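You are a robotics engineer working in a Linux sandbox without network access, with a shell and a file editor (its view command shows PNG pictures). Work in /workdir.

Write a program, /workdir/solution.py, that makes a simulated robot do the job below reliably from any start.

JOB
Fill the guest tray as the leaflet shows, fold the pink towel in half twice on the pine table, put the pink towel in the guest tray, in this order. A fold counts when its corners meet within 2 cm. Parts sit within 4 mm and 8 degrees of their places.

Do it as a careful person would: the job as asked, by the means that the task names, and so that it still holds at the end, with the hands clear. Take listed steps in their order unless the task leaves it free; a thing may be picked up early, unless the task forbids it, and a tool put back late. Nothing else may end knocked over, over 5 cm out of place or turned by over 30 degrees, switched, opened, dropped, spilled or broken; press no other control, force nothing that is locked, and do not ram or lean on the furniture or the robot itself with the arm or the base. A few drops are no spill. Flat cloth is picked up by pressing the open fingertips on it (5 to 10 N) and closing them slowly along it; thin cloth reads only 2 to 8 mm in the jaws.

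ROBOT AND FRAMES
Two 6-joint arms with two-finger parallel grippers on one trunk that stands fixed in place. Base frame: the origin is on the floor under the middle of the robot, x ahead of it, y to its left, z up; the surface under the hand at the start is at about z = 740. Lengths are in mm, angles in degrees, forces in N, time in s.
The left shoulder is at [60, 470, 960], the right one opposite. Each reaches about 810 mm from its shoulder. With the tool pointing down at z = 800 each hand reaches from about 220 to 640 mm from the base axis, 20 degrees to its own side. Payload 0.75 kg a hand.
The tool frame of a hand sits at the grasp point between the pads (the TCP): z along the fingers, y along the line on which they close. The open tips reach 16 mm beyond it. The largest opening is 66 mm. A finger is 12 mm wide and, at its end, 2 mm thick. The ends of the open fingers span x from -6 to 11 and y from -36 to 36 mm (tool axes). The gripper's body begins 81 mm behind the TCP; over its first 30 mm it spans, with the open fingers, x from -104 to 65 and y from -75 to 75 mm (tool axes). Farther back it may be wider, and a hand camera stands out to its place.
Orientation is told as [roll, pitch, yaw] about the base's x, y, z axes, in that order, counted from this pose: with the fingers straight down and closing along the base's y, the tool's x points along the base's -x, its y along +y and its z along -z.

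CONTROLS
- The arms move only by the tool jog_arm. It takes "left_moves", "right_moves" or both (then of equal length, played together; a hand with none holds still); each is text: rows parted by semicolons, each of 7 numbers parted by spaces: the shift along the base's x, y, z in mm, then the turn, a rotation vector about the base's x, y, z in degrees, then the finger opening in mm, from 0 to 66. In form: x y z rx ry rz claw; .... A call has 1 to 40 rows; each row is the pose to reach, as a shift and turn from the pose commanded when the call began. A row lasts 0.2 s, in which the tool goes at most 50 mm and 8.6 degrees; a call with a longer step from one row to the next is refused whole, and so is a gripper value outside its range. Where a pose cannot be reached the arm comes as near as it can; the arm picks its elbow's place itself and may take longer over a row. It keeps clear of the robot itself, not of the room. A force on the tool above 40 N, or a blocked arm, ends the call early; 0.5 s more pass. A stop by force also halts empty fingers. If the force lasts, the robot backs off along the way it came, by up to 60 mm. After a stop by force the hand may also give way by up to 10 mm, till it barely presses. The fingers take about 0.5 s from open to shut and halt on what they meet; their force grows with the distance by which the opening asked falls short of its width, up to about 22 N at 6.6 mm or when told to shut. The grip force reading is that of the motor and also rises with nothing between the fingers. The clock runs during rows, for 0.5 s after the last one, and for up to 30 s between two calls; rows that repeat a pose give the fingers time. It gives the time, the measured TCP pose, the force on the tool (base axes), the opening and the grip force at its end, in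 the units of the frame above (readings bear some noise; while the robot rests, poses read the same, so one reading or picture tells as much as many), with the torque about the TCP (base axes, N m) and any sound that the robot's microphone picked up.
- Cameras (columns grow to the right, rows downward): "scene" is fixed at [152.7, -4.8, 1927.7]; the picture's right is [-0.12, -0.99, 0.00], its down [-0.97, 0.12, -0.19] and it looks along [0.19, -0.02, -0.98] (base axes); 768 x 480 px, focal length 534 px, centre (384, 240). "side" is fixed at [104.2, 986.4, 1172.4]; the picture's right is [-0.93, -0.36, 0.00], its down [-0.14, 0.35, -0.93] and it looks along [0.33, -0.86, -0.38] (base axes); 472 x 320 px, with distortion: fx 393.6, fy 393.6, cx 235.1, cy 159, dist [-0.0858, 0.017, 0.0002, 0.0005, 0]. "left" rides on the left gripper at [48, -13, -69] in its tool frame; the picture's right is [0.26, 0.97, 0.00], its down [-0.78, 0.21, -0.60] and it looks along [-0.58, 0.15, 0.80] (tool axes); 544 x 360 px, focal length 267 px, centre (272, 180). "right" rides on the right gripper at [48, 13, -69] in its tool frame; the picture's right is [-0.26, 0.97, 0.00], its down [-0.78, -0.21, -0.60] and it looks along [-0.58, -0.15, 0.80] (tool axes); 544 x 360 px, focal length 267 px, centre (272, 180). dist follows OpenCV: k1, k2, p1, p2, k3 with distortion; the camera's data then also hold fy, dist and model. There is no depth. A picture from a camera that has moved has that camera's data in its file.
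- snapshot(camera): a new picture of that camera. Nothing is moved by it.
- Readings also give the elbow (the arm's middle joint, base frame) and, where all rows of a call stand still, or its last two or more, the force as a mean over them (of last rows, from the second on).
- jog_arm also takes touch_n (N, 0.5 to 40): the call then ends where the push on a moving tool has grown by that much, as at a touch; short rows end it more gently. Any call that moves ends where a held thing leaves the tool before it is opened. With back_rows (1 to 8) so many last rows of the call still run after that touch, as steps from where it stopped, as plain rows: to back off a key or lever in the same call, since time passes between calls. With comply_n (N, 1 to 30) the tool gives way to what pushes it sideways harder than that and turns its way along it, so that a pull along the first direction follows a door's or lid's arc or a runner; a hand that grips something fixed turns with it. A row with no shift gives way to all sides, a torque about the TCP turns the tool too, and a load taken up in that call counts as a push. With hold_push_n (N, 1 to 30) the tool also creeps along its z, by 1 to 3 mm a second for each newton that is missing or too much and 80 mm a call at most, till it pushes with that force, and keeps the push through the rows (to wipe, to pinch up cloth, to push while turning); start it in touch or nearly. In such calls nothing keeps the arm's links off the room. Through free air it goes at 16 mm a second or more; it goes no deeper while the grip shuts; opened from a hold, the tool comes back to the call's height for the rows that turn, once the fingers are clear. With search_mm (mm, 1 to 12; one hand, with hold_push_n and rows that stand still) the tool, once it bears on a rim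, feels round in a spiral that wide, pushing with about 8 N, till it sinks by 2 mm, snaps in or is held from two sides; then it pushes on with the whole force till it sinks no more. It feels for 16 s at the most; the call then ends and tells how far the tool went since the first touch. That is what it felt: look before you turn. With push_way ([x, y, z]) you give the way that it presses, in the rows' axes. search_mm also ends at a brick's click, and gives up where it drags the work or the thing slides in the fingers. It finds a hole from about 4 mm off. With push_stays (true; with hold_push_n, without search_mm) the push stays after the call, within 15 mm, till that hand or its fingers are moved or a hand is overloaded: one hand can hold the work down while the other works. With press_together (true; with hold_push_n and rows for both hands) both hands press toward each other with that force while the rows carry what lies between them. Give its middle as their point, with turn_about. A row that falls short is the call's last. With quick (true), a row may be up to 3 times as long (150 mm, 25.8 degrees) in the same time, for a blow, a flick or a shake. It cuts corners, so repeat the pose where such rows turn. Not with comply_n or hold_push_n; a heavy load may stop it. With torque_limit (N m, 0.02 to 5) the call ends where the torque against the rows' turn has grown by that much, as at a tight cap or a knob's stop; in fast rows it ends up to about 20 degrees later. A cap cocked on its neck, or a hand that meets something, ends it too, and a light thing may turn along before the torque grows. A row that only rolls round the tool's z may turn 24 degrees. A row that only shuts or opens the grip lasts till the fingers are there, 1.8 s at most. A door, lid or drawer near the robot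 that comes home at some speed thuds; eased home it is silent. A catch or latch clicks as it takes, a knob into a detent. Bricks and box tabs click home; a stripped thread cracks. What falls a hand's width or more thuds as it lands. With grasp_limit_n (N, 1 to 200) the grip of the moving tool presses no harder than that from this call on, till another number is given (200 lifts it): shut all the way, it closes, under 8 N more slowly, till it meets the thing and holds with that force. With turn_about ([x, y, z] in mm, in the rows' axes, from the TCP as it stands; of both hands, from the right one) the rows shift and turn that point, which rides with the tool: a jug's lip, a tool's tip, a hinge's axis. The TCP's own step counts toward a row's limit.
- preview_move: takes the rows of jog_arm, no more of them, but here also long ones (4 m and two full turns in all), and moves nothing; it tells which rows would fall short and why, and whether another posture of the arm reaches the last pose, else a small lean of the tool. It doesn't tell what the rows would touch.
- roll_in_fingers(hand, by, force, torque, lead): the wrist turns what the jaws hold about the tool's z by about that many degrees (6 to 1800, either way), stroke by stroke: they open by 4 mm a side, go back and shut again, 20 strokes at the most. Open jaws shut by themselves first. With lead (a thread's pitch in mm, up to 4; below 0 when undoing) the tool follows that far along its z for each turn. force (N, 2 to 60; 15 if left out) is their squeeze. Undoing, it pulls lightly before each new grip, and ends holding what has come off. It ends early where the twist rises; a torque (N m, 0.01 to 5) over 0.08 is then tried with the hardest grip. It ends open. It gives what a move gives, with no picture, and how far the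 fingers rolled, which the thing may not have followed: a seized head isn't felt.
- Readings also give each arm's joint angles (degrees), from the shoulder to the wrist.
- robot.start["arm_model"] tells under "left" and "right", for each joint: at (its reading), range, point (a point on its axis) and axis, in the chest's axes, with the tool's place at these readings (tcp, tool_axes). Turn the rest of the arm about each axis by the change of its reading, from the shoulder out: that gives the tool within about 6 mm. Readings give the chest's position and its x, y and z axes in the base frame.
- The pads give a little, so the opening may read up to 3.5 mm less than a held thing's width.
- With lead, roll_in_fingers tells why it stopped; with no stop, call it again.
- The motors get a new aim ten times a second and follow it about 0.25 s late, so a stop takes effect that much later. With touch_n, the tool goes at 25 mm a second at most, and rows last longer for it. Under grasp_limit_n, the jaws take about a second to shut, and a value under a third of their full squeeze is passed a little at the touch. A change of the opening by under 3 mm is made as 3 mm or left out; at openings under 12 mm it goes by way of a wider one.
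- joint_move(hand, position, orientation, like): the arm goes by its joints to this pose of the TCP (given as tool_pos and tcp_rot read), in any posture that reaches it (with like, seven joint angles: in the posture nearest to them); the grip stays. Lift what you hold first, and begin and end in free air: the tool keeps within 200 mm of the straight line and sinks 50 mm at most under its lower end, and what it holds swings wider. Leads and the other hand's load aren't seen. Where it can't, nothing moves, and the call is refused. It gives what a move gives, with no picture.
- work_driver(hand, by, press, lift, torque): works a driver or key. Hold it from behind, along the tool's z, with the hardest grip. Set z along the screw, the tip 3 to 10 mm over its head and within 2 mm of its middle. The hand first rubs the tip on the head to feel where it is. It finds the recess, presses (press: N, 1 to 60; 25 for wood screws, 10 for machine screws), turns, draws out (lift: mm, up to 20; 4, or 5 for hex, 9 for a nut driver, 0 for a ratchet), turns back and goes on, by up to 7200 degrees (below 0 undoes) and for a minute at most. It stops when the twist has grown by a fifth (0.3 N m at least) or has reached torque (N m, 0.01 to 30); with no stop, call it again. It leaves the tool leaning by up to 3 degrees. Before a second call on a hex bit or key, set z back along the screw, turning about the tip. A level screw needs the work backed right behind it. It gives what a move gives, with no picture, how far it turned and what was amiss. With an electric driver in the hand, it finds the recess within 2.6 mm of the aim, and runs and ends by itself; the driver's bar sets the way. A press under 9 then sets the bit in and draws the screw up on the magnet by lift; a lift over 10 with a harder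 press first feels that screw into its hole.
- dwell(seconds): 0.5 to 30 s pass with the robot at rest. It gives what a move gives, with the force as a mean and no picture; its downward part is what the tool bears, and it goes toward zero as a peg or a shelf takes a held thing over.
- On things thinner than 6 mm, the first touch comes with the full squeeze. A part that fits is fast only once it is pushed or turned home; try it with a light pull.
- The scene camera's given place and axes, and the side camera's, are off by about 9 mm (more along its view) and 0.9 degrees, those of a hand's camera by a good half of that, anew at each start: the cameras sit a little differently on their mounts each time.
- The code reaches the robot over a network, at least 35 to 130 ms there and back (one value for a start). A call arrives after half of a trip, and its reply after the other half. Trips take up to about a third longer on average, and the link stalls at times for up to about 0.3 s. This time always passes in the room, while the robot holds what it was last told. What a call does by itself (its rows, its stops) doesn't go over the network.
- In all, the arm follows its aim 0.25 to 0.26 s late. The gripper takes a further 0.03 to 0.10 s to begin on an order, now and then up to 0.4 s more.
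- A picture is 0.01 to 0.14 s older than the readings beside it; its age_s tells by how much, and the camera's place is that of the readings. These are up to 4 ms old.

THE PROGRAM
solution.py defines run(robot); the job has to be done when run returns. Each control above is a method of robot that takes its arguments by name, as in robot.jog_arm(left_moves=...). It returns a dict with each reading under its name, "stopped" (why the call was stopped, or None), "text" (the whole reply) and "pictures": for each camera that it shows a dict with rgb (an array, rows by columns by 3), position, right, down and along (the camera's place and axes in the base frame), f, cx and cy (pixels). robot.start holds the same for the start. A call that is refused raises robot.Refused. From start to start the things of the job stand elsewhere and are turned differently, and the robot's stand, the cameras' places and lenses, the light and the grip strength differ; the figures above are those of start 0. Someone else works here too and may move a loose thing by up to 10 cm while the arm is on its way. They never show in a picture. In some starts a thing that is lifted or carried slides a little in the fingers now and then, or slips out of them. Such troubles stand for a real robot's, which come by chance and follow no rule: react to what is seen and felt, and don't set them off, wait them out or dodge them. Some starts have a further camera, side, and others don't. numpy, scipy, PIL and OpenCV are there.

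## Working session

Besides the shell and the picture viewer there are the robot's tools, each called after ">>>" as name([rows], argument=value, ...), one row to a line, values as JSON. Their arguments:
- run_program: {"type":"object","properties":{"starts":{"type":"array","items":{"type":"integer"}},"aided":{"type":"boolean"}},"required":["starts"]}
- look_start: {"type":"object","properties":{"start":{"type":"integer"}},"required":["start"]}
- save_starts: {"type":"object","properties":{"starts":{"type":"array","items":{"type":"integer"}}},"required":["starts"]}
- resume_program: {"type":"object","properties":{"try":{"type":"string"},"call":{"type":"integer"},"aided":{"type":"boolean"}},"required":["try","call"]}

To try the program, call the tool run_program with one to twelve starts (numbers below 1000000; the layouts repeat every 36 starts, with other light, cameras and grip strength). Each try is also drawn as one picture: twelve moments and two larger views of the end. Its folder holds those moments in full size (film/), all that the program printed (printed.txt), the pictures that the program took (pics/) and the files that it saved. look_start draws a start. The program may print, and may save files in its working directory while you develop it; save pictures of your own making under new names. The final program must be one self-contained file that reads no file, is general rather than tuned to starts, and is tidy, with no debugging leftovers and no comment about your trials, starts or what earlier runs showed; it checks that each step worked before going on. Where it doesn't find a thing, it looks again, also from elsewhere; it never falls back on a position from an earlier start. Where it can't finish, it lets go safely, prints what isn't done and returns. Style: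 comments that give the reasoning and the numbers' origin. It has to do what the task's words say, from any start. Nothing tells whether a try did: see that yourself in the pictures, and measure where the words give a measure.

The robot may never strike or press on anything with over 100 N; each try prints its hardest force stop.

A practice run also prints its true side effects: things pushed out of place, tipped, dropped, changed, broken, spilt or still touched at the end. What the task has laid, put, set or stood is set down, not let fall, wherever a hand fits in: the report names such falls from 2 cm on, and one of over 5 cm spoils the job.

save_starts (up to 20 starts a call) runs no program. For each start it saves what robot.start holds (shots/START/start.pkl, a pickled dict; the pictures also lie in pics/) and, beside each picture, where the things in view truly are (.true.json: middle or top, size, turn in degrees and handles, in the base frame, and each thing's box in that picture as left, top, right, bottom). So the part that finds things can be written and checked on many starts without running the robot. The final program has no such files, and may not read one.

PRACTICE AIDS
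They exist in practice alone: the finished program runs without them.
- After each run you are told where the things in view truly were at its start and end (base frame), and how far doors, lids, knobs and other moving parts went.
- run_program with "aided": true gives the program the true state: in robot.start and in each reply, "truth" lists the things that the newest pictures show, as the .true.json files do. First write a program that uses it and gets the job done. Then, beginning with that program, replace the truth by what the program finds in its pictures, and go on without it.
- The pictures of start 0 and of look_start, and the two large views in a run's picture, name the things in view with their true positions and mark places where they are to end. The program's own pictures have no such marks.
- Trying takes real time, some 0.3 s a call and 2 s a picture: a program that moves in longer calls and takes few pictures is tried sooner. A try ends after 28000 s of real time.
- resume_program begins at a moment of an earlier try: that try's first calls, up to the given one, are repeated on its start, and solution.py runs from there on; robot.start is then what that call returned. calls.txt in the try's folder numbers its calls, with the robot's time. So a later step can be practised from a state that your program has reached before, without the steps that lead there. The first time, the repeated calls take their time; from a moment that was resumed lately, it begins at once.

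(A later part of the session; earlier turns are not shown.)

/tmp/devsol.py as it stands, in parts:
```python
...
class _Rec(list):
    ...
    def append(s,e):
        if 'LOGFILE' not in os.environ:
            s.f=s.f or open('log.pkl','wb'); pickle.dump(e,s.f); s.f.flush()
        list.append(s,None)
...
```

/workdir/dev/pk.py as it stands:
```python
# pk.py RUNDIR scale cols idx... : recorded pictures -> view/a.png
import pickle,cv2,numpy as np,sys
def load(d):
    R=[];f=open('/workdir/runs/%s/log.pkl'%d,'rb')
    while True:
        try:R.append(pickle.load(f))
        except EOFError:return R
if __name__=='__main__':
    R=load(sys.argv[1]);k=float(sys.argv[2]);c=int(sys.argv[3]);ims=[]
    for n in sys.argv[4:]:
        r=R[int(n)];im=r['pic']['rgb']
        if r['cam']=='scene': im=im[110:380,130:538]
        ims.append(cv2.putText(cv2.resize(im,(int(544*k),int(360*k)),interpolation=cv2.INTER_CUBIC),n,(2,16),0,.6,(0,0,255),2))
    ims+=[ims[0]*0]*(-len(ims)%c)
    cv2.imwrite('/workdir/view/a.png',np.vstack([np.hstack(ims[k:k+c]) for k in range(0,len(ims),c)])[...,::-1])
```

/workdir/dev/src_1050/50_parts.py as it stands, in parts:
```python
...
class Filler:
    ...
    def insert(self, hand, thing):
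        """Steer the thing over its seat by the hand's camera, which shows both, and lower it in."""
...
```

>>> run_program(starts=[182,185,188,192,195,198,201,203,204,206,209,212], aided=true)

```text
start 182: the program ran to its end; ended at 1326 s after 757 calls; force stops 0; side effects: none; picture: runs/087_start182/film.png
truly, at the start (base frame, mm): soap dish middle [579.0, 332.0, 750.0], turned 101.0 degrees; guest soap middle [470.0, 318.0, 752.0], turned -23.0 degrees; tumbler middle [351.0, 276.0, 784.0], turned -65.0 degrees; guest lotion middle [641.0, 166.0, 780.0], turned -140.0 degrees; guest shampoo middle [705.0, 189.0, 780.0], turned -28.0 degrees; pink towel middle [450.0, 8.0, 763.0], its own corners [[340.0, -23.0, 743.0], [440.0, -69.0, 743.0], [593.0, -93.0, 743.0], [356.0, -8.0, 791.0]], 26% lying open; pine table top [565.0, -50.0, 740.0], turned -90.0 degrees; guest tray top [395.0, -288.0, 745.0], turned -90.0 degrees; guest tray middle [395.0, -335.0, 752.0], turned -90.0 degrees
truly, at the end (base frame, mm): soap dish middle [318.0, -431.0, 755.0], turned -90.0 degrees; guest soap middle [316.0, -433.0, 761.0], turned 92.0 degrees; tumbler middle [485.0, -433.0, 789.0], turned -84.0 degrees; guest lotion middle [408.0, -410.0, 784.0], turned -167.0 degrees; guest shampoo middle [408.0, -452.0, 784.0], turned -107.0 degrees; pink towel middle [397.0, -278.0, 758.0], its own corners [[296.0, -216.0, 748.0], [296.0, -217.0, 754.0], [282.0, -224.0, 760.0], [297.0, -217.0, 764.0]], 26% lying open; pine table top [565.0, -50.0, 740.0], turned -90.0 degrees; guest tray top [395.0, -288.0, 745.0], turned -90.0 degrees; guest tray middle [395.0, -335.0, 752.0], turned -90.0 degrees
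done 1325.5

start 185: the program ran to its end; ended at 1216 s after 677 calls; force stops 0; side effects: none; picture: runs/087_start185/film.png
truly, at the start (base frame, mm): soap dish middle [629.0, 181.0, 750.0], turned -174.0 degrees; guest soap middle [623.0, 337.0, 752.0], turned -73.0 degrees; tumbler middle [321.0, 230.0, 784.0], turned -91.0 degrees; guest lotion middle [479.0, 402.0, 780.0], turned 109.0 degrees; guest shampoo middle [409.0, 269.0, 780.0], turned -113.0 degrees; pink towel middle [485.0, 70.0, 759.0], its own corners [[375.0, 100.0, 743.0], [451.0, 11.0, 743.0], [609.0, -58.0, 743.0], [384.0, 71.0, 787.0]], 29% lying open; pine table top [615.0, 0.0, 740.0], turned -90.0 degrees; guest tray top [445.0, -238.0, 745.0], turned -90.0 degrees; guest tray middle [445.0, -285.0, 752.0], turned -90.0 degrees
truly, at the end (base frame, mm): soap dish middle [367.0, -382.0, 755.0], turned 90.0 degrees; guest soap middle [365.0, -381.0, 761.0], turned 92.0 degrees; tumbler middle [535.0, -381.0, 789.0], turned -130.0 degrees; guest lotion middle [457.0, -359.0, 784.0], turned 103.0 degrees; guest shampoo middle [457.0, -403.0, 784.0], turned 177.0 degrees; pink towel middle [384.0, 103.0, 754.0], its own corners [[331.0, -8.0, 743.0], [323.0, -2.0, 751.0], [333.0, -9.0, 757.0], [328.0, 6.0, 763.0]], 27% lying open; pine table top [615.0, 0.0, 740.0], turned -90.0 degrees; guest tray top [445.0, -238.0, 745.0], turned -90.0 degrees
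CRASH RuntimeError('time')

start 188: the program ran to its end; ended at 1402 s after 758 calls; force stops 0; side effects: none; picture: runs/087_start188/film.png
truly, at the start (base frame, mm): soap dish middle [556.0, 274.0, 750.0], turned -5.0 degrees; guest soap middle [486.0, 82.0, 752.0], turned -83.0 degrees; tumbler middle [408.0, 173.0, 784.0], turned 67.0 degrees; guest lotion middle [572.0, 44.0, 780.0], turned 13.0 degrees; guest shampoo middle [663.0, 209.0, 780.0], turned 106.0 degrees; pink towel middle [423.0, -109.0, 762.0], its own corners [[310.0, -150.0, 743.0], [410.0, -184.0, 743.0], [566.0, -193.0, 743.0], [328.0, -137.0, 783.0]], 29% lying open; pine table top [565.0, -150.0, 740.0], turned -90.0 degrees; guest tray top [395.0, -388.0, 745.0], turned -90.0 degrees
truly, at the end (base frame, mm): soap dish middle [317.0, -531.0, 755.0], turned -90.0 degrees; guest soap middle [317.0, -532.0, 761.0], turned 90.0 degrees; tumbler middle [486.0, -532.0, 789.0], turned -43.0 degrees; guest lotion middle [409.0, -510.0, 784.0], turned 25.0 degrees; guest shampoo middle [407.0, -553.0, 784.0], turned -6.0 degrees; pink towel middle [402.0, -377.0, 757.0], its own corners [[291.0, -324.0, 761.0], [298.0, -321.0, 773.0], [295.0, -322.0, 748.0], [289.0, -323.0, 753.0]], 26% lying open; pine table top [565.0, -150.0, 740.0], turned -90.0 degrees; guest tray top [395.0, -388.0, 745.0], turned -90.0 degrees; guest tray middle [395.0, -435.0, 752.0], turned -90.0 degrees
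done 1402.0

start 192: the program ran to its end; ended at 1373 s after 746 calls; force stops 0; side effects: none; picture: runs/087_start192/film.png
truly, at the start (base frame, mm): soap dish middle [312.0, 226.0, 750.0], turned 83.0 degrees; guest soap middle [443.0, 241.0, 752.0], turned 177.0 degrees; tumbler middle [329.0, 445.0, 784.0], turned 156.0 degrees; guest lotion middle [571.0, 270.0, 780.0], turned 135.0 degrees; guest shampoo middle [536.0, 478.0, 780.0], turned 159.0 degrees; pink towel middle [471.0, 81.0, 762.0], its own corners [[363.0, 92.0, 743.0], [439.0, 12.0, 743.0], [592.0, -51.0, 743.0], [380.0, 84.0, 805.0]], 26% lying open; pine table top [565.0, 0.0, 740.0], turned -90.0 degrees; guest tray top [395.0, -238.0, 745.0], turned -90.0 degrees; guest tray middle [395.0, -285.0, 752.0], turned -90.0 degrees
truly, at the end (base frame, mm): soap dish middle [316.0, -381.0, 755.0], turned -89.0 degrees; guest soap middle [319.0, -382.0, 761.0], turned 91.0 degrees; tumbler middle [484.0, -381.0, 789.0], turned 58.0 degrees; guest lotion middle [408.0, -360.0, 784.0], turned 97.0 degrees; guest shampoo middle [407.0, -403.0, 784.0], turned 30.0 degrees; pink towel middle [385.0, 102.0, 754.0], its own corners [[320.0, 7.0, 764.0], [322.0, -9.0, 753.0], [324.0, 0.0, 749.0], [322.0, 1.0, 743.0]], 27% lying open; pine table top [565.0, 0.0, 740.0], turned -90.0 degrees; guest tray top [395.0, -238.0, 745.0], turned -90.0 degrees
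CRASH RuntimeError('time')

start 195: the program ran to its end; ended at 524 s after 382 calls; force stops 0; side effects: none; picture: runs/087_start195/film.png
truly, at the start (base frame, mm): soap dish middle [492.0, 400.0, 750.0], turned 144.0 degrees; guest soap middle [415.0, 508.0, 752.0], turned 102.0 degrees; tumbler middle [285.0, 174.0, 784.0], turned -10.0 degrees; guest lotion middle [485.0, 220.0, 780.0], turned -130.0 degrees; guest shampoo middle [527.0, 158.0, 780.0], turned 143.0 degrees; pink towel middle [477.0, 41.0, 760.0], its own corners [[370.0, 13.0, 743.0], [460.0, -31.0, 743.0], [628.0, -46.0, 743.0], [382.0, 26.0, 790.0]], 28% lying open; pine table top [565.0, -50.0, 740.0], turned -90.0 degrees; guest tray top [395.0, -288.0, 745.0], turned -90.0 degrees; guest tray middle [395.0, -335.0, 752.0], turned -90.0 degrees
truly, at the end (base frame, mm): soap dish middle [316.0, -420.0, 755.0], turned -91.0 degrees; guest soap middle [317.0, -421.0, 761.0], turned 89.0 degrees; tumbler middle [285.0, 174.0, 784.0], turned -10.0 degrees; guest lotion middle [485.0, 220.0, 780.0], turned -130.0 degrees; guest shampoo middle [527.0, 158.0, 780.0], turned 143.0 degrees; pink towel middle [477.0, 41.0, 760.0], its own corners [[370.0, 13.0, 743.0], [460.0, -31.0, 743.0], [628.0, -46.0, 743.0], [382.0, 26.0, 790.0]], 28% lying open; pine table top [565.0, -50.0, 740.0], turned -90.0 degrees; guest tray top [397.0, -280.0, 745.0], turned -91.0 degrees; guest tray middle [396.0, -327.0, 752.0], turned -91.0 degrees
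FAILED the guest soap is not in its place: the guest soap is not to be seen

start 198: the program ran to its end; ended at 1275 s after 712 calls; force stops 0; side effects: none; picture: runs/087_start198/film.png
truly, at the start (base frame, mm): soap dish middle [311.0, 167.0, 750.0], turned -15.0 degrees; guest soap middle [626.0, 316.0, 752.0], turned -58.0 degrees; tumbler middle [659.0, 110.0, 784.0], turned -102.0 degrees; guest lotion middle [305.0, 403.0, 780.0], turned 170.0 degrees; guest shampoo middle [552.0, 147.0, 780.0], turned 138.0 degrees; pink towel middle [446.0, -38.0, 761.0], its own corners [[349.0, -105.0, 743.0], [446.0, -114.0, 749.0], [595.0, -112.0, 744.0], [360.0, -87.0, 775.0]], 28% lying open; pine table top [615.0, -100.0, 740.0], turned -90.0 degrees; guest tray top [445.0, -338.0, 745.0], turned -90.0 degrees; guest tray middle [445.0, -385.0, 752.0], turned -90.0 degrees
truly, at the end (base frame, mm): soap dish middle [366.0, -481.0, 755.0], turned 90.0 degrees; guest soap middle [365.0, -482.0, 761.0], turned 94.0 degrees; tumbler middle [534.0, -481.0, 789.0], turned -30.0 degrees; guest lotion middle [459.0, -461.0, 784.0], turned -9.0 degrees; guest shampoo middle [459.0, -504.0, 784.0], turned 45.0 degrees; pink towel middle [451.0, -325.0, 758.0], its own corners [[346.0, -260.0, 767.0], [345.0, -266.0, 760.0], [346.0, -266.0, 754.0], [345.0, -263.0, 748.0]], 26% lying open; pine table top [615.0, -100.0, 740.0], turned -90.0 degrees; guest tray top [445.0, -338.0, 745.0], turned -90.0 degrees; guest tray middle [445.0, -385.0, 752.0], turned -90.0 degrees
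done 1274.9

start 201: the program ran to its end; ended at 1271 s after 694 calls; force stops 0; side effects: none; picture: runs/087_start201/film.png
truly, at the start (base frame, mm): soap dish middle [350.0, 466.0, 750.0], turned -83.0 degrees; guest soap middle [431.0, 350.0, 752.0], turned -145.0 degrees; tumbler middle [520.0, 409.0, 784.0], turned -155.0 degrees; guest lotion middle [415.0, 225.0, 780.0], turned -10.0 degrees; guest shampoo middle [340.0, 360.0, 780.0], turned -107.0 degrees; pink towel middle [472.0, 78.0, 761.0], its own corners [[380.0, 19.0, 743.0], [486.0, 4.0, 746.0], [633.0, 31.0, 743.0], [409.0, 29.0, 813.0]], 27% lying open; pine table top [565.0, -50.0, 740.0], turned -90.0 degrees; guest tray top [395.0, -288.0, 745.0], turned -90.0 degrees; guest tray middle [395.0, -335.0, 752.0], turned -90.0 degrees
truly, at the end (base frame, mm): soap dish middle [316.0, -431.0, 755.0], turned 89.0 degrees; guest soap middle [315.0, -431.0, 761.0], turned 89.0 degrees; tumbler middle [484.0, -431.0, 789.0], turned 68.0 degrees; guest lotion middle [407.0, -409.0, 784.0], turned 15.0 degrees; guest shampoo middle [407.0, -451.0, 784.0], turned 147.0 degrees; pink towel middle [483.0, 220.0, 748.0], its own corners [[324.0, 103.0, 746.0], [568.0, -22.0, 744.0], [430.0, 264.0, 749.0], [547.0, 470.0, 756.0]], 57% lying open; pine table top [565.0, -50.0, 740.0], turned -90.0 degrees; guest tray top [395.0, -288.0, 745.0], turned -90.0 degrees; guest tray middle [395.0, -335.0, 752.0], turned -90.0 degrees
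CRASH RuntimeError('time')

start 203: the program ran to its end; ended at 1369 s after 768 calls; force stops 1, the hardest at 40 N; side effects: none; picture: runs/087_start203/film.png
truly, at the start (base frame, mm): soap dish middle [579.0, 269.0, 750.0], turned -113.0 degrees; guest soap middle [311.0, 419.0, 752.0], turned 126.0 degrees; tumbler middle [539.0, 467.0, 784.0], turned -140.0 degrees; guest lotion middle [658.0, 394.0, 780.0], turned 90.0 degrees; guest shampoo middle [347.0, 227.0, 780.0], turned 53.0 degrees; pink towel middle [412.0, 131.0, 762.0], its own corners [[297.0, 119.0, 743.0], [399.0, 57.0, 743.0], [558.0, 42.0, 743.0], [327.0, 121.0, 800.0]], 26% lying open; pine table top [565.0, 0.0, 740.0], turned -90.0 degrees; guest tray top [395.0, -238.0, 745.0], turned -90.0 degrees; guest tray middle [395.0, -285.0, 752.0], turned -90.0 degrees
truly, at the end (base frame, mm): soap dish middle [318.0, -380.0, 755.0], turned 90.0 degrees; guest soap middle [317.0, -382.0, 761.0], turned -90.0 degrees; tumbler middle [483.0, -383.0, 789.0], turned 106.0 degrees; guest lotion middle [408.0, -360.0, 784.0], turned 66.0 degrees; guest shampoo middle [408.0, -403.0, 784.0], turned -38.0 degrees; pink towel middle [391.0, -236.0, 760.0], its own corners [[275.0, -203.0, 770.0], [291.0, -182.0, 767.0], [274.0, -185.0, 751.0], [278.0, -181.0, 759.0]], 25% lying open; pine table top [565.0, 0.0, 740.0], turned -90.0 degrees; guest tray top [395.0, -238.0, 745.0], turned -90.0 degrees
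done 1368.9

start 204: the program ran to its end; ended at 1385 s after 759 calls; force stops 0; side effects: none; picture: runs/087_start204/film.png
truly, at the start (base frame, mm): soap dish middle [459.0, 275.0, 750.0], turned 50.0 degrees; guest soap middle [542.0, 386.0, 752.0], turned 150.0 degrees; tumbler middle [487.0, 509.0, 784.0], turned 138.0 degrees; guest lotion middle [717.0, 264.0, 780.0], turned -101.0 degrees; guest shampoo middle [345.0, 469.0, 780.0], turned 154.0 degrees; pink towel middle [430.0, 43.0, 761.0], its own corners [[331.0, -14.0, 743.0], [420.0, -31.0, 749.0], [569.0, -42.0, 745.0], [354.0, 18.0, 804.0]], 27% lying open; pine table top [565.0, 0.0, 740.0], turned -90.0 degrees; guest tray top [395.0, -238.0, 745.0], turned -90.0 degrees; guest tray middle [395.0, -285.0, 752.0], turned -90.0 degrees
truly, at the end (base frame, mm): soap dish middle [316.0, -382.0, 755.0], turned -90.0 degrees; guest soap middle [315.0, -384.0, 761.0], turned -89.0 degrees; tumbler middle [486.0, -382.0, 789.0], turned 133.0 degrees; guest lotion middle [407.0, -360.0, 784.0], turned -128.0 degrees; guest shampoo middle [406.0, -403.0, 784.0], turned 32.0 degrees; pink towel middle [389.0, -231.0, 758.0], its own corners [[296.0, -168.0, 748.0], [289.0, -168.0, 753.0], [276.0, -170.0, 762.0], [289.0, -158.0, 768.0]], 27% lying open; pine table top [565.0, 0.0, 740.0], turned -90.0 degrees; guest tray top [395.0, -238.0, 745.0], turned -90.0 degrees
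done 1385.0

start 206: the program ran to its end; ended at 1310 s after 762 calls; force stops 2, the hardest at 44 N; side effects: none; picture: runs/087_start206/film.png
truly, at the start (base frame, mm): soap dish middle [492.0, 420.0, 750.0], turned 4.0 degrees; guest soap middle [326.0, 477.0, 752.0], turned -106.0 degrees; tumbler middle [354.0, 249.0, 784.0], turned -31.0 degrees; guest lotion middle [590.0, 188.0, 780.0], turned 84.0 degrees; guest shampoo middle [752.0, 296.0, 780.0], turned 69.0 degrees; pink towel middle [488.0, 41.0, 760.0], its own corners [[379.0, 34.0, 743.0], [463.0, -24.0, 743.0], [619.0, -79.0, 743.0], [392.0, 32.0, 794.0]], 28% lying open; pine table top [615.0, 0.0, 740.0], turned -90.0 degrees; guest tray top [445.0, -238.0, 745.0], turned -90.0 degrees; guest tray middle [445.0, -285.0, 752.0], turned -90.0 degrees
truly, at the end (base frame, mm): soap dish middle [365.0, -379.0, 755.0], turned -90.0 degrees; guest soap middle [363.0, -380.0, 761.0], turned -90.0 degrees; tumbler middle [534.0, -378.0, 789.0], turned -98.0 degrees; guest lotion middle [456.0, -356.0, 784.0], turned 87.0 degrees; guest shampoo middle [457.0, -400.0, 784.0], turned 37.0 degrees; pink towel middle [448.0, -227.0, 757.0], its own corners [[343.0, -165.0, 753.0], [343.0, -168.0, 748.0], [353.0, -159.0, 766.0], [338.0, -168.0, 766.0]], 28% lying open; pine table top [615.0, 0.0, 740.0], turned -90.0 degrees; guest tray top [446.0, -235.0, 745.0], turned -90.0 degrees
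done 1309.9

start 209: the program ran to its end; ended at 1304 s after 750 calls; force stops 0; side effects: none; picture: runs/087_start209/film.png
truly, at the start (base frame, mm): soap dish middle [442.0, 399.0, 750.0], turned -50.0 degrees; guest soap middle [653.0, 260.0, 752.0], turned 67.0 degrees; tumbler middle [552.0, 171.0, 784.0], turned 143.0 degrees; guest lotion middle [301.0, 148.0, 780.0], turned 109.0 degrees; guest shampoo middle [532.0, 280.0, 780.0], turned 28.0 degrees; pink towel middle [470.0, 4.0, 760.0], its own corners [[352.0, 36.0, 743.0], [432.0, -59.0, 743.0], [567.0, -128.0, 744.0], [370.0, 14.0, 764.0]], 28% lying open; pine table top [615.0, -100.0, 740.0], turned -90.0 degrees; guest tray top [445.0, -338.0, 745.0], turned -90.0 degrees
truly, at the end (base frame, mm): soap dish middle [368.0, -482.0, 755.0], turned 90.0 degrees; guest soap middle [367.0, -481.0, 761.0], turned 90.0 degrees; tumbler middle [535.0, -482.0, 789.0], turned 0.0 degrees; guest lotion middle [458.0, -461.0, 784.0], turned 127.0 degrees; guest shampoo middle [457.0, -502.0, 784.0], turned -106.0 degrees; pink towel middle [454.0, -330.0, 759.0], its own corners [[346.0, -276.0, 748.0], [347.0, -277.0, 754.0], [346.0, -283.0, 761.0], [349.0, -269.0, 757.0]], 26% lying open; pine table top [615.0, -100.0, 740.0], turned -90.0 degrees; guest tray top [445.0, -338.0, 745.0], turned -90.0 degrees; guest tray middle [445.0, -385.0, 752.0], turned -90.0 degrees
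done 1303.9

start 212: the program ran to its end; ended at 1278 s after 715 calls; force stops 0; side effects: none; picture: runs/087_start212/film.png
truly, at the start (base frame, mm): soap dish middle [520.0, 528.0, 750.0], turned 45.0 degrees; guest soap middle [347.0, 342.0, 752.0], turned -89.0 degrees; tumbler middle [750.0, 314.0, 784.0], turned 21.0 degrees; guest lotion middle [445.0, 321.0, 780.0], turned -18.0 degrees; guest shampoo middle [477.0, 378.0, 780.0], turned 95.0 degrees; pink towel middle [460.0, 94.0, 763.0], its own corners [[356.0, 41.0, 743.0], [451.0, 11.0, 751.0], [579.0, -11.0, 743.0], [375.0, 82.0, 800.0]], 25% lying open; pine table top [615.0, 0.0, 740.0], turned -90.0 degrees; guest tray top [445.0, -238.0, 745.0], turned -90.0 degrees; guest tray middle [445.0, -285.0, 752.0], turned -90.0 degrees
truly, at the end (base frame, mm): soap dish middle [367.0, -379.0, 755.0], turned -90.0 degrees; guest soap middle [366.0, -381.0, 761.0], turned 89.0 degrees; tumbler middle [534.0, -380.0, 789.0], turned -13.0 degrees; guest lotion middle [458.0, -356.0, 784.0], turned -4.0 degrees; guest shampoo middle [457.0, -401.0, 784.0], turned -47.0 degrees; pink towel middle [419.0, 196.0, 748.0], its own corners [[319.0, 429.0, 744.0], [404.0, 229.0, 761.0], [400.0, 2.0, 749.0], [327.0, -6.0, 743.0]], 60% lying open; pine table top [615.0, 0.0, 740.0], turned -90.0 degrees; guest tray top [445.0, -235.0, 745.0], turned -90.0 degrees
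CRASH RuntimeError('time')
```

```bash
cd /workdir; for f in runs/087_start*/log.txt; do echo "== $f"; grep -E "^(FAILED|FILLED|STOP|DONE|TRIAL)|^STEP folds [123]|SEEN[23]|lifted" $f | sed -E 's/area [0-9.]+ \[[^]]*\] //; s/open 0\.[0-9]+ //; s/ \[[0-9.]+, [0-9.]+\]$//; s/, /,/g' | cut -c1-135; done > /tmp/o.txt; wc /tmp/o.txt; head -150 /tmp/o.txt
```

```text
  310  2293 18229 /tmp/o.txt
== runs/087_start182/log.txt
FILLED 446.7
TRIAL {'ry': -3,'in2': 27,'landr': 27}
STEP folds 1 t593 pairs [-2,5,5] [10,-18,6]
STEP folds 2 t631 stack [328,-10,743] [[-3,4,5],[-11,-3,14],[-12,3,19]] max 12
  SEEN2 16 [[4,2],[-3,-2],[-11,4],[-8,-2],[-7,-3],[-5,-3]] true 12 [[2,-2],[-1,2],[-9,-5],[-10,1]]
  lifted 8.4 stayed 0.00  [322,32,86] [[-2,4,4],[-9,6,19],[-10,10,24]] max 14
STEP folds 3 t673 stack [293,-216,748] [[3,-1,6],[0,4,14],[1,6,20]] max 7
  SEEN3 11 [[5,2],[1,0],[-3,-6]] true 7 [[-1,-7],[2,-8],[-1,-3],[0,-1]]
DONE t677 stack [293,-216,748] [[3,-1,6],[0,4,14],[1,6,20]] max 7
FAILED again
STEP folds 3 t680 stack [293,-216,748] [[3,-1,6],[0,4,14],[1,6,20]] max 7
FAILED the towel had to be fetched
FAILED the left hand has lost the towel
TRIAL {'ry': -3,'in2': 27,'landr': 30}
STEP folds 1 t902 pairs [-1,4,5] [2,-7,6]
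STEP folds 2 t939 stack [330,-19,743] [[-3,3,5],[-2,-2,12],[-2,12,23]] max 14
  SEEN2 15 [[2,3],[10,2],[6,7],[5,-6],[6,-7],[7,-8]] true 14 [[4,-7],[1,-4],[2,-9],[2,5]]
  lifted 8.6 stayed 0.00  [326,28,90] [[1,3,9],[7,7,19],[6,11,20]] max 13
STEP folds 3 t981 stack [289,-222,748] [[-5,-2,6],[-4,-11,13],[6,-7,21]] max 12
  SEEN3 15 [[-12,7],[-14,6],[-14,5]] true 12 [[-8,6],[-13,4],[-12,-5],[-2,-1]]
DONE t985 stack [289,-222,748] [[-5,-2,6],[-4,-11,13],[6,-7,21]] max 12
FAILED again
STEP folds 3 t988 stack [289,-222,748] [[-5,-2,6],[-4,-11,13],[6,-7,21]] max 12
FAILED the towel had to be fetched
FAILED the left hand has lost the towel
TRIAL {'ry': -3,'in2': 32,'landr': 30}
STEP folds 1 t1239 pairs [-5,10,9] [0,-9,4]
STEP folds 2 t1277 stack [321,-15,743] [[-5,9,6],[-4,-4,12],[-8,14,17]] max 18
  SEEN2 21 [[-1,5],[-6,4],[-6,11],[-1,-9],[-1,-9],[0,-10]] true 18 [[1,-8],[-4,1],[-3,-12],[-7,6]]
  lifted 8.6 stayed 0.00  [318,24,83] [[-4,6,4],[-1,5,28],[-7,14,20]] max 16
STEP folds 3 t1319 stack [296,-216,748] [[0,-1,6],[-14,-8,12],[1,-1,16]] max 17
  SEEN3 15 [[-1,0],[-13,-7],[-13,-8]] true 17 [[0,-2],[0,-3],[-14,-10],[1,-3]]
DONE t1322 stack [296,-216,748] [[0,-1,6],[-14,-8,12],[1,-1,16]] max 17
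== runs/087_start185/log.txt
FAILED the guest soap has been moved
FILLED 410.0
TRIAL {'ry': -3,'in2': 27,'landr': 27}
STEP folds 1 t614 pairs [-1,3,6] [8,-34,6]
FAILED its corners lie 34 mm apart
STEP folds 1 t635 pairs [-1,3,6] [8,-34,6]
TRIAL {'ry': -3,'in2': 32,'landr': 27}
STEP folds 1 t838 pairs [-1,11,6] [-3,-16,8]
STEP folds 2 t876 stack [335,2,743] [[-2,10,6],[-6,0,13],[-8,10,19]] max 13
  SEEN2 13 [[3,8],[-6,3],[-4,9],[-1,-3],[-1,-3],[0,-4]] true 13 [[5,1],[3,11],[-1,1],[-3,11]]
  lifted 9.0 stayed 0.00  [336,40,89] [[-5,9,1],[-7,10,20],[-12,18,17]] max 22
STEP folds 3 t919 stack [339,-168,748] [[5,-1,6],[-3,-2,16],[6,4,19]] max 11
  SEEN3 10 [[-7,-2],[-8,-3],[-9,-6]] true 11 [[-5,2],[0,1],[-8,0],[1,6]]
DONE t923 stack [339,-168,748] [[5,-1,6],[-3,-2,16],[6,4,19]] max 11
FAILED again
STEP folds 3 t927 stack [339,-168,748] [[5,-1,6],[-3,-2,16],[6,4,19]] max 11
FAILED the towel had to be fetched
TRIAL {'ry': -3,'in2': 32,'landr': 27}
STEP folds 1 t1169 pairs [-6,6,9] [1,-7,4]
STEP folds 2 t1206 stack [331,-8,743] [[-8,6,8],[2,-1,14],[-3,14,20]] max 16
  SEEN2 59 [[-2,1],[41,38],[38,44],[-3,3],[-3,3],[9,-5]] true 16 [[6,0],[-2,6],[8,-1],[3,14]]
FAILED its corners lie 59 mm apart
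== runs/087_start188/log.txt
FILLED 482.5
TRIAL {'ry': -3,'in2': 27,'landr': 30}
STEP folds 1 t641 pairs [4,8,6] [5,-18,6]
STEP folds 2 t681 stack [332,-10,743] [[2,7,6],[-2,-4,12],[-9,9,20]] max 15
  SEEN2 62 [[5,3],[54,24],[47,29],[-1,-5],[-1,-6],[1,-6]] true 15 [[1,-1],[3,6],[-1,-5],[-8,8]]
FAILED its corners lie 62 mm apart
STEP folds 2 t691 stack [332,-10,743] [[2,7,6],[-2,-4,12],[-9,9,20]] max 15
TRIAL {'ry': -3,'in2': 27,'landr': 30}
STEP folds 1 t985 pairs [0,8,6] [3,-6,8]
STEP folds 2 t1024 stack [333,-6,743] [[-2,7,5],[2,-7,13],[-6,13,25]] max 22
  SEEN2 21 [[4,3],[5,3],[-1,8],[3,0],[8,-10],[9,-10]] true 22 [[6,-3],[4,4],[8,-10],[0,10]]
  lifted 8.8 stayed 0.00  [328,36,88] [[0,5,3],[10,3,24],[-1,13,20]] max 15
STEP folds 3 t1070 stack [294,-320,748] [[0,-1,6],[-11,-9,13],[6,1,22]] max 20
  SEEN3 17 [[-5,0],[-13,-9],[-14,-10]] true 20 [[-2,1],[-2,0],[-13,-8],[4,2]]
DONE t1073 stack [294,-320,748] [[0,-1,6],[-11,-9,13],[6,1,22]] max 20
FAILED again
STEP folds 3 t1076 stack [294,-320,748] [[0,-1,6],[-11,-9,13],[6,1,22]] max 20
FAILED the towel had to be fetched
FAILED the left hand has lost the towel
TRIAL {'ry': -7,'in2': 27,'landr': 30}
STEP folds 1 t1311 pairs [-1,1,6] [-1,-6,10]
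STEP folds 2 t1350 stack [331,-8,743] [[-4,0,5],[-7,-5,13],[-8,8,23]] max 13
  SEEN2 15 [[4,-1],[2,3],[-1,8],[1,-5],[2,-6],[3,-6]] true 13 [[8,0],[4,0],[1,-5],[0,8]]
  lifted 8.8 stayed 0.00  [327,36,84] [[1,3,14],[1,5,24],[-3,10,26]] max 10
STEP folds 3 t1395 stack [295,-322,748] [[-6,-1,5],[-4,-2,13],[3,1,25]] max 9
  SEEN3 11 [[-9,-2],[-9,-2],[-10,-4]] true 9 [[-2,-1],[-8,-2],[-6,-3],[1,0]]
DONE t1399 stack [295,-322,748] [[-6,-1,5],[-4,-2,13],[3,1,25]] max 9
== runs/087_start192/log.txt
FAILED the guest soap has been moved
FILLED 448.0
FAILED the left hand has lost the towel
TRIAL {'ry': -3,'in2': 32,'landr': 27}
STEP folds 1 t593 pairs [-6,5,2] [4,-18,7]
STEP folds 2 t632 stack [318,-8,744] [[-8,4,2],[-9,9,14],[-13,25,19]] max 28
  SEEN2 60 [[-7,4],[45,32],[38,38],[-10,8],[-9,7],[-8,6]] true 28 [[-5,7],[-13,11],[-14,16],[-18,32]]
FAILED its corners lie 60 mm apart
STEP folds 2 t641 stack [318,-8,744] [[-8,4,2],[-9,9,14],[-13,25,19]] max 28
TRIAL {'ry': -3,'in2': 32,'landr': 27}
STEP folds 1 t763 pairs [-5,4,7] [6,-12,6]
STEP folds 2 t801 stack [322,-5,743] [[-7,4,6],[4,-2,14],[-4,10,20]] max 14
  SEEN2 17 [[1,0],[11,3],[3,9],[-1,4],[0,2],[13,-5]] true 14 [[3,4],[-4,8],[7,2],[-1,14]]
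  lifted 8.8 stayed 0.00  [316,40,92] [[-6,4,7],[0,8,19],[-6,13,15]] max 14
STEP folds 3 t844 stack [293,-173,748] [[-6,2,6],[-9,-8,16],[8,2,26]] max 20
FAILED a corner of the towel is not where it was
STEP folds 3 t851 stack [293,-173,748] [[-6,2,6],[-9,-8,16],[8,2,26]] max 20
  SEEN3 15 [[-14,1],[-15,0],[-15,0]] true 20 [[-10,4],[-16,6],[-19,-4],[-2,6]]
DONE t854 stack [293,-173,748] [[-6,2,6],[-9,-8,16],[8,2,26]] max 20
FAILED again
STEP folds 3 t858 stack [293,-173,748] [[-6,2,6],[-9,-8,16],[8,2,26]] max 20
FAILED the towel had to be fetched
TRIAL {'ry': -7,'in2': 27,'landr': 27}
STEP folds 1 t1102 pairs [4,-8,4] [3,-15,6]
STEP folds 2 t1140 stack [320,3,743] [[0,-8,5],[-3,-7,14],[0,9,19]] max 17
  SEEN2 64 [[0,-7],[54,25],[51,31],[-4,-1],[-4,-2],[-2,-3]] true 17 [[-5,10],[-5,2],[-8,3],[-5,19]]
FAILED its corners lie 64 mm apart
STEP folds 2 t1149 stack [320,3,743] [[0,-8,5],[-3,-7,14],[0,9,19]] max 17
TRIAL {'ry': -3,'in2': 27,'landr': 27}
STEP folds 1 t1325 pairs [11,0,7] [4,-18,18]
STEP folds 2 t1364 stack [322,1,743] [[2,-1,6],[0,-10,10],[-2,6,21]] max 16
  SEEN2 66 [[6,3],[43,39],[34,45],[-4,-7],[-4,-7],[-1,-8]] true 16 [[-8,8],[-6,7],[-8,-2],[-10,14]]
FAILED its corners lie 66 mm apart
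== runs/087_start195/log.txt
FAILED the soap dish is not where it was
FAILED the fingers missed the guest soap
STOP stopped in row 3 (right hand): the held thing left the tool; the commanded pose is now the measured one
FAILED the guest soap has slipped
FAILED the guest soap is not where it was
FAILED the guest soap is not to be seen
FAILED the guest soap is not to be seen
FAILED the guest soap is not to be seen
FAILED the guest soap is not to be seen
FAILED the guest soap is not to be seen
FAILED the guest soap is not to be seen
FAILED the guest soap is not to be seen
FAILED the guest soap is not in its place: the guest soap is not to be seen
== runs/087_start198/log.txt
FILLED 445.1
FAILED the left hand has lost the towel
TRIAL {'ry': -7,'in2': 32,'landr': 30}
STEP folds 1 t858 pairs [-2,6,8] [4,-10,11]
STEP folds 2 t895 stack [318,-7,743] [[-3,5,7],[-6,-1,14],[-10,13,19]] max 16
  SEEN2 62 [[1,2],[53,27],[47,33],[-2,-3],[-1,-3],[0,-4]] true 16 [[-1,-4],[-4,1],[-7,-5],[-11,9]]
FAILED its corners lie 62 mm apart
STEP folds 2 t905 stack [318,-7,743] [[-3,5,7],[-6,-1,14],[-10,13,19]] max 16
TRIAL {'ry': -7,'in2': 32,'landr': 27}
STEP folds 1 t1187 pairs [2,2,12] [3,-16,14]
STEP folds 2 t1224 stack [333,-11,743] [[0,0,6],[-5,3,10],[-12,13,17]] max 18
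  SEEN2 23 [[6,-4],[-6,6],[-11,11],[-9,11],[-4,2],[3,-1]] true 18 [[-2,-4],[-2,-4],[-7,-1],[-14,9]]
  lifted 9.4 stayed 0.00  [330,22,81] [[-3,10,8],[-5,11,18],[-13,19,19]] max 23
STEP folds 3 t1268 stack [345,-263,748] [[1,-3,6],[0,-3,12],[1,3,19]] max 6
  SEEN3 9 [[4,2],[-2,-2],[-3,-3]] true 6 [[-4,-3],[-3,-6],[-4,-6],[-3,0]]
DONE t1272 stack [345,-263,748] [[1,-3,6],[0,-3,12],[1,3,19]] max 6
```

```bash
sed -n '151,400p' /tmp/o.txt
```

```text
== runs/087_start201/log.txt
FAILED the tumbler has been moved
FILLED 414.7
TRIAL {'ry': -3,'in2': 27,'landr': 27}
STEP folds 1 t582 pairs [-4,-2,6] [8,-10,6]
STEP folds 2 t621 stack [335,-9,743] [[-5,-2,5],[-14,3,16],[4,-12,17]] max 23
FAILED the left hand has lost the towel
TRIAL {'ry': -3,'in2': 32,'landr': 30}
STEP folds 1 t995 pairs [-2,5,5] [6,-16,1]
FAILED a corner of the towel is not where it was
STEP folds 1 t1015 pairs [-2,5,5] [6,-16,1]
STEP folds 2 t1054 stack [336,-5,743] [[-3,4,5],[-1,-3,18],[-6,10,18]] max 14
  SEEN2 18 [[8,0],[11,3],[4,9],[10,-6],[11,-6],[13,-7]] true 14 [[12,2],[9,6],[11,-1],[6,12]]
  lifted 8.6 stayed 0.00  [329,39,86] [[-1,4,4],[-2,7,22],[-4,12,18]] max 13
STEP folds 3 t1096 stack [293,-223,748] [[2,-2,6],[-8,-9,21],[4,-6,21]] max 12
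  SEEN3 13 [[-6,6],[-7,5],[-12,-5]] true 12 [[2,10],[4,8],[-6,1],[6,4]]
DONE t1100 stack [293,-223,748] [[2,-2,6],[-8,-9,21],[4,-6,21]] max 12
FAILED again
STEP folds 3 t1104 stack [293,-223,748] [[2,-2,6],[-8,-9,21],[4,-6,21]] max 12
FAILED the towel had to be fetched
FAILED the towel has not opened
== runs/087_start203/log.txt
FILLED 428.4
TRIAL {'ry': -7,'in2': 27,'landr': 27}
STEP folds 1 t575 pairs [0,1,6] [12,-15,7]
STEP folds 2 t612 stack [333,-9,744] [[-2,0,6],[-11,2,17],[-3,13,18]] max 14
  SEEN2 71 [[4,-2],[62,21],[49,27],[-6,2],[-5,1],[-3,0]] true 14 [[8,-2],[6,-2],[-3,0],[5,11]]
FAILED its corners lie 71 mm apart
STEP folds 2 t621 stack [333,-9,744] [[-2,0,6],[-11,2,17],[-3,13,18]] max 14
STOP stopped in row 10 (right hand): the force on the tool passed its limit at 40 N (the readings are from after the stop); the command
FAILED stopped in row 10 (right hand): the force on the tool passed its limit at 40 N (the readings are from after the stop); the comma
FAILED the towel has not opened
FAILED the left hand has lost the towel
TRIAL {'ry': -7,'in2': 27,'landr': 30}
STEP folds 1 t1283 pairs [-2,8,22] [10,-14,9]
STEP folds 2 t1320 stack [335,-19,747] [[-6,4,7],[14,-4,9],[-4,13,10]] max 25
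  SEEN2 28 [[4,2],[16,5],[1,10],[-2,1],[-1,1],[21,-9]] true 25 [[8,-6],[2,-2],[22,-10],[4,7]]
  lifted 8.8 stayed 0.00  [347,29,106] [[-7,4,6],[14,0,19],[-3,7,11]] max 21
STEP folds 3 t1361 stack [274,-185,751] [[4,4,8],[17,3,16],[1,-18,19]] max 26
  SEEN3 21 [[-15,1],[-21,-4],[-21,-4]] true 26 [[-17,-6],[-13,-2],[0,-3],[-16,-24]]
DONE t1365 stack [274,-185,751] [[4,4,8],[17,3,16],[1,-18,19]] max 26
== runs/087_start204/log.txt
FILLED 455.9
TRIAL {'ry': -7,'in2': 32,'landr': 27}
STEP folds 1 t662 pairs [-6,3,12] [-1,-15,14]
STEP folds 2 t700 stack [316,-9,743] [[-7,2,7],[2,-3,16],[-3,7,25]] max 11
  SEEN2 16 [[-6,-2],[4,1],[-1,6],[-6,1],[-5,1],[8,-7]] true 11 [[-8,-1],[-15,1],[-6,-4],[-11,6]]
  lifted 11.0 stayed 0.00  [314,32,80] [[-7,6,10],[-2,9,26],[-8,18,26]] max 20
FAILED its layers did not come evenly between the fingers
STEP folds 2 t735 stack [318,-15,743] [[-8,-1,7],[1,-11,16],[-11,4,19]] max 19
FAILED no two opposite corners of the towel were found
TRIAL {'ry': -3,'in2': 32,'landr': 27}
STEP folds 1 t1010 pairs [-6,9,3] [6,-22,8]
STEP folds 2 t1049 stack [321,-5,743] [[-7,9,4],[-4,9,13],[-11,20,22]] max 23
  SEEN2 19 [[-4,6],[5,11],[-4,18],[-4,9],[2,2],[4,1]] true 23 [[-5,-1],[-12,8],[-9,8],[-16,19]]
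  lifted 8.7 stayed 0.00  [317,38,85] [[-4,4,3],[-1,12,8],[-7,18,10]] max 19
STEP folds 3 t1092 stack [292,-174,748] [[2,1,6],[4,-7,13],[13,2,22]] max 13
FAILED a corner of the towel is not where it was
STEP folds 3 t1099 stack [292,-174,748] [[2,1,6],[4,-7,13],[13,2,22]] max 13
  SEEN3 15 [[-14,-1],[-15,-2],[-15,-3]] true 13 [[-22,0],[-20,1],[-18,-7],[-9,2]]
DONE t1103 stack [292,-174,748] [[2,1,6],[4,-7,13],[13,2,22]] max 13
FAILED again
STEP folds 3 t1106 stack [292,-174,748] [[2,1,6],[4,-7,13],[13,2,22]] max 13
FAILED the towel had to be fetched
TRIAL {'ry': -7,'in2': 32,'landr': 27}
STEP folds 1 t1289 pairs [-3,4,5] [0,-12,8]
STEP folds 2 t1328 stack [317,-11,743] [[-6,4,4],[-6,-7,14],[-8,8,21]] max 15
  SEEN2 17 [[-3,1],[-3,1],[-5,7],[-4,-9],[-3,-9],[-2,-10]] true 15 [[-9,-1],[-15,3],[-15,-8],[-17,7]]
  lifted 8.7 stayed 0.00  [314,26,73] [[-6,7,18],[-7,10,37],[-17,17,30]] max 24
STEP folds 3 t1370 stack [296,-168,748] [[-7,0,5],[-20,-2,14],[-7,10,20]] max 20
FAILED a corner of the towel is not where it was
STEP folds 3 t1378 stack [296,-168,748] [[-7,0,5],[-20,-2,14],[-7,10,20]] max 20
  SEEN3 13 [[-10,-5],[-10,-5],[-11,-7]] true 20 [[-1,-2],[-8,-2],[-21,-4],[-8,8]]
DONE t1382 stack [296,-168,748] [[-7,0,5],[-20,-2,14],[-7,10,20]] max 20
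== runs/087_start206/log.txt
FAILED the soap dish has been moved
STOP stopped in row 3 (left hand): the held thing left the tool; the commanded pose is now the measured one
FAILED the soap dish has slipped
STOP stopped in row 3 (left hand): the held thing left the tool; the commanded pose is now the measured one
FAILED the guest soap has slipped
FILLED 495.9
TRIAL {'ry': -3,'in2': 32,'landr': 30}
STEP folds 1 t641 pairs [3,1,6] [1,-19,8]
STEP folds 2 t678 stack [327,-10,745] [[0,3,5],[-3,4,17],[-3,14,19]] max 14
  SEEN2 19 [[7,0],[3,11],[0,17],[0,6],[0,5],[2,4]] true 14 [[-9,3],[-9,6],[-12,7],[-12,17]]
  lifted 8.5 stayed 0.00  [324,31,88] [[-4,4,5],[-9,12,12],[-8,18,12]] max 20
STEP folds 3 t722 stack [344,-167,748] [[0,0,6],[0,-6,17],[10,-7,22]] max 12
  SEEN3 14 [[-11,8],[-12,7],[-12,6]] true 12 [[-19,9],[-19,9],[-19,3],[-9,2]]
DONE t726 stack [344,-167,748] [[0,0,6],[0,-6,17],[10,-7,22]] max 12
FAILED again
STEP folds 3 t729 stack [344,-167,748] [[0,0,6],[0,-6,17],[10,-7,22]] max 12
FAILED the towel had to be fetched
FAILED the left hand has lost the towel
TRIAL {'ry': -3,'in2': 27,'landr': 30}
STEP folds 1 t922 pairs [-20,9,1] [2,-8,11]
STEP folds 2 t959 stack [310,-7,743] [[19,-8,1],[-6,-6,4],[-16,10,13]] max 39
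  SEEN2 28 [[-7,3],[-20,11],[-22,17],[-21,16],[-14,1],[-13,1]] true 39 [[-17,6],[2,-2],[-23,0],[-33,16]]
FAILED its corners lie 28 mm apart
STEP folds 2 t969 stack [310,-7,743] [[19,-8,1],[-6,-6,4],[-16,10,13]] max 39
FAILED the left hand has lost the towel
STOP stopped in row 11 (left hand): the force on the tool passed its limit at 44 N (the readings are from after the stop); the commande
FAILED stopped in row 11 (left hand): the force on the tool passed its limit at 44 N (the readings are from after the stop); the comman
STOP stopped in row 10 (right hand): the force on the tool passed its limit at 40 N (the readings are from after the stop); the command
FAILED stopped in row 10 (right hand): the force on the tool passed its limit at 40 N (the readings are from after the stop); the comma
TRIAL {'ry': -3,'in2': 27,'landr': 27}
STEP folds 1 t1222 pairs [-6,3,3] [1,-8,6]
STEP folds 2 t1260 stack [323,-5,743] [[-9,3,3],[-8,-6,16],[-11,12,20]] max 18
  SEEN2 22 [[-1,1],[1,7],[-4,12],[-2,-8],[-1,-8],[3,-9]] true 18 [[-5,0],[-14,3],[-13,-6],[-16,12]]
  lifted 8.5 stayed 0.00  [319,39,93] [[-7,4,6],[-5,10,28],[-12,16,17]] max 20
STEP folds 3 t1302 stack [343,-168,748] [[0,3,5],[10,9,18],[-5,0,18]] max 17
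  SEEN3 16 [[-13,-6],[-13,-6],[-14,-9]] true 17 [[-18,-7],[-18,-4],[-8,2],[-23,-7]]
DONE t1306 stack [343,-168,748] [[0,3,5],[10,9,18],[-5,0,18]] max 17
== runs/087_start209/log.txt
STOP stopped in row 3 (right hand): the held thing left the tool; the commanded pose is now the measured one
FAILED the guest soap has slipped
FILLED 440.9
TRIAL {'ry': -7,'in2': 27,'landr': 30}
STEP folds 1 t589 pairs [2,12,3] [-1,-34,4]
FAILED its corners lie 36 mm apart
STEP folds 1 t609 pairs [2,12,3] [-1,-34,4]
TRIAL {'ry': -7,'in2': 27,'landr': 30}
STEP folds 1 t782 pairs [2,7,9] [-5,-37,5]
FAILED its corners lie 37 mm apart
STEP folds 1 t802 pairs [2,7,9] [-5,-37,5]
TRIAL {'ry': -7,'in2': 32,'landr': 27}
STEP folds 1 t978 pairs [-4,2,5] [-3,-37,4]
FAILED its corners lie 37 mm apart
STEP folds 1 t999 pairs [-4,2,5] [-3,-37,4]
FAILED the left hand has lost the towel
TRIAL {'ry': -3,'in2': 27,'landr': 27}
STEP folds 1 t1217 pairs [2,3,7] [3,-29,4]
STEP folds 2 t1255 stack [328,-8,743] [[-1,3,6],[-7,8,9],[3,2,12]] max 12
  SEEN2 13 [[4,1],[-3,-2],[-9,5],[-7,5],[-7,5],[1,-1]] true 12 [[4,1],[3,4],[-3,9],[7,3]]
  lifted 8.6 stayed 0.00  [323,39,83] [[4,5,9],[-5,6,21],[9,8,17]] max 14
STEP folds 3 t1297 stack [346,-276,748] [[1,-1,6],[3,7,9],[0,-7,13]] max 14
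  SEEN3 10 [[1,1],[1,0],[-4,-9]] true 14 [[1,-4],[2,-5],[4,3],[1,-11]]
DONE t1301 stack [346,-276,748] [[1,-1,6],[3,7,9],[0,-7,13]] max 14
== runs/087_start212/log.txt
FILLED 429.5
TRIAL {'ry': -7,'in2': 27,'landr': 30}
STEP folds 1 t579 pairs [3,1,6] [2,-20,6]
STEP folds 2 t617 stack [325,-6,743] [[-2,1,5],[-6,-1,17],[-8,7,21]] max 11
  SEEN2 62 [[3,1],[37,39],[35,45],[-1,-6],[0,-7],[3,-8]] true 11 [[-1,0],[-3,1],[-7,-1],[-9,7]]
FAILED its corners lie 62 mm apart
STEP folds 2 t626 stack [325,-6,743] [[-2,1,5],[-6,-1,17],[-8,7,21]] max 11
FAILED no two opposite corners of the towel were found
TRIAL {'ry': -3,'in2': 27,'landr': 30}
STEP folds 1 t900 pairs [9,8,2] [-1,-28,8]
STEP folds 2 t938 stack [330,-6,747] [[2,9,3],[-4,19,9],[0,24,20]] max 24
  SEEN2 22 [[16,7],[11,15],[8,21],[4,0],[5,-1],[6,-1]] true 24 [[1,1],[3,10],[-3,20],[1,25]]
  lifted 8.8 stayed 0.00  [326,39,86] [[3,6,4],[0,13,4],[6,16,10]] max 17
STEP folds 3 t980 stack [339,-162,752] [[5,-8,3],[13,-10,11],[13,-14,16]] max 19
  SEEN3 22 [[-16,15],[-17,14],[-17,13]] true 19 [[-19,18],[-14,10],[-6,8],[-6,4]]
DONE t985 stack [339,-162,752] [[5,-8,3],[13,-10,11],[13,-14,16]] max 19
FAILED again
STEP folds 3 t988 stack [339,-162,752] [[5,-8,3],[13,-10,11],[13,-14,16]] max 19
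STOP stopped in row 30 (right hand): the held thing left the tool; the commanded pose is now the measured one
FAILED the towel had to be fetched
TRIAL {'ry': -3,'in2': 27,'landr': 30}
FAILED the towel does not hang flat
```

```bash
cd /workdir; for s in 185 188 192 198 203 212; do awk -v s=$s '/^LOOK/{l=$2} /SEEN2 [5-7][0-9]/{print s, l}' runs/087_start$s/log.txt; done > /tmp/bad.txt; cat /tmp/bad.txt; python3 - <<'E'
import sys,cv2,numpy as np; sys.path.insert(0,'dev')
from pk import load
ims=[]
for l in open('/tmp/bad.txt'):
    s,n=l.split(); R=load('087_start'+s); ims.append(cv2.putText(R[int(n)]['pic']['rgb'].copy(),l.strip(),(2,16),0,.6,(0,0,255),2))
ims+=[ims[0]*0]*(-len(ims)%3)
cv2.imwrite('view/a.png',np.vstack([np.hstack(ims[k:k+3]) for k in range(0,len(ims),3)])[...,::-1])
E
```

```text
185 151
188 107
192 103
192 150
192 169
198 111
203 102
212 101
```

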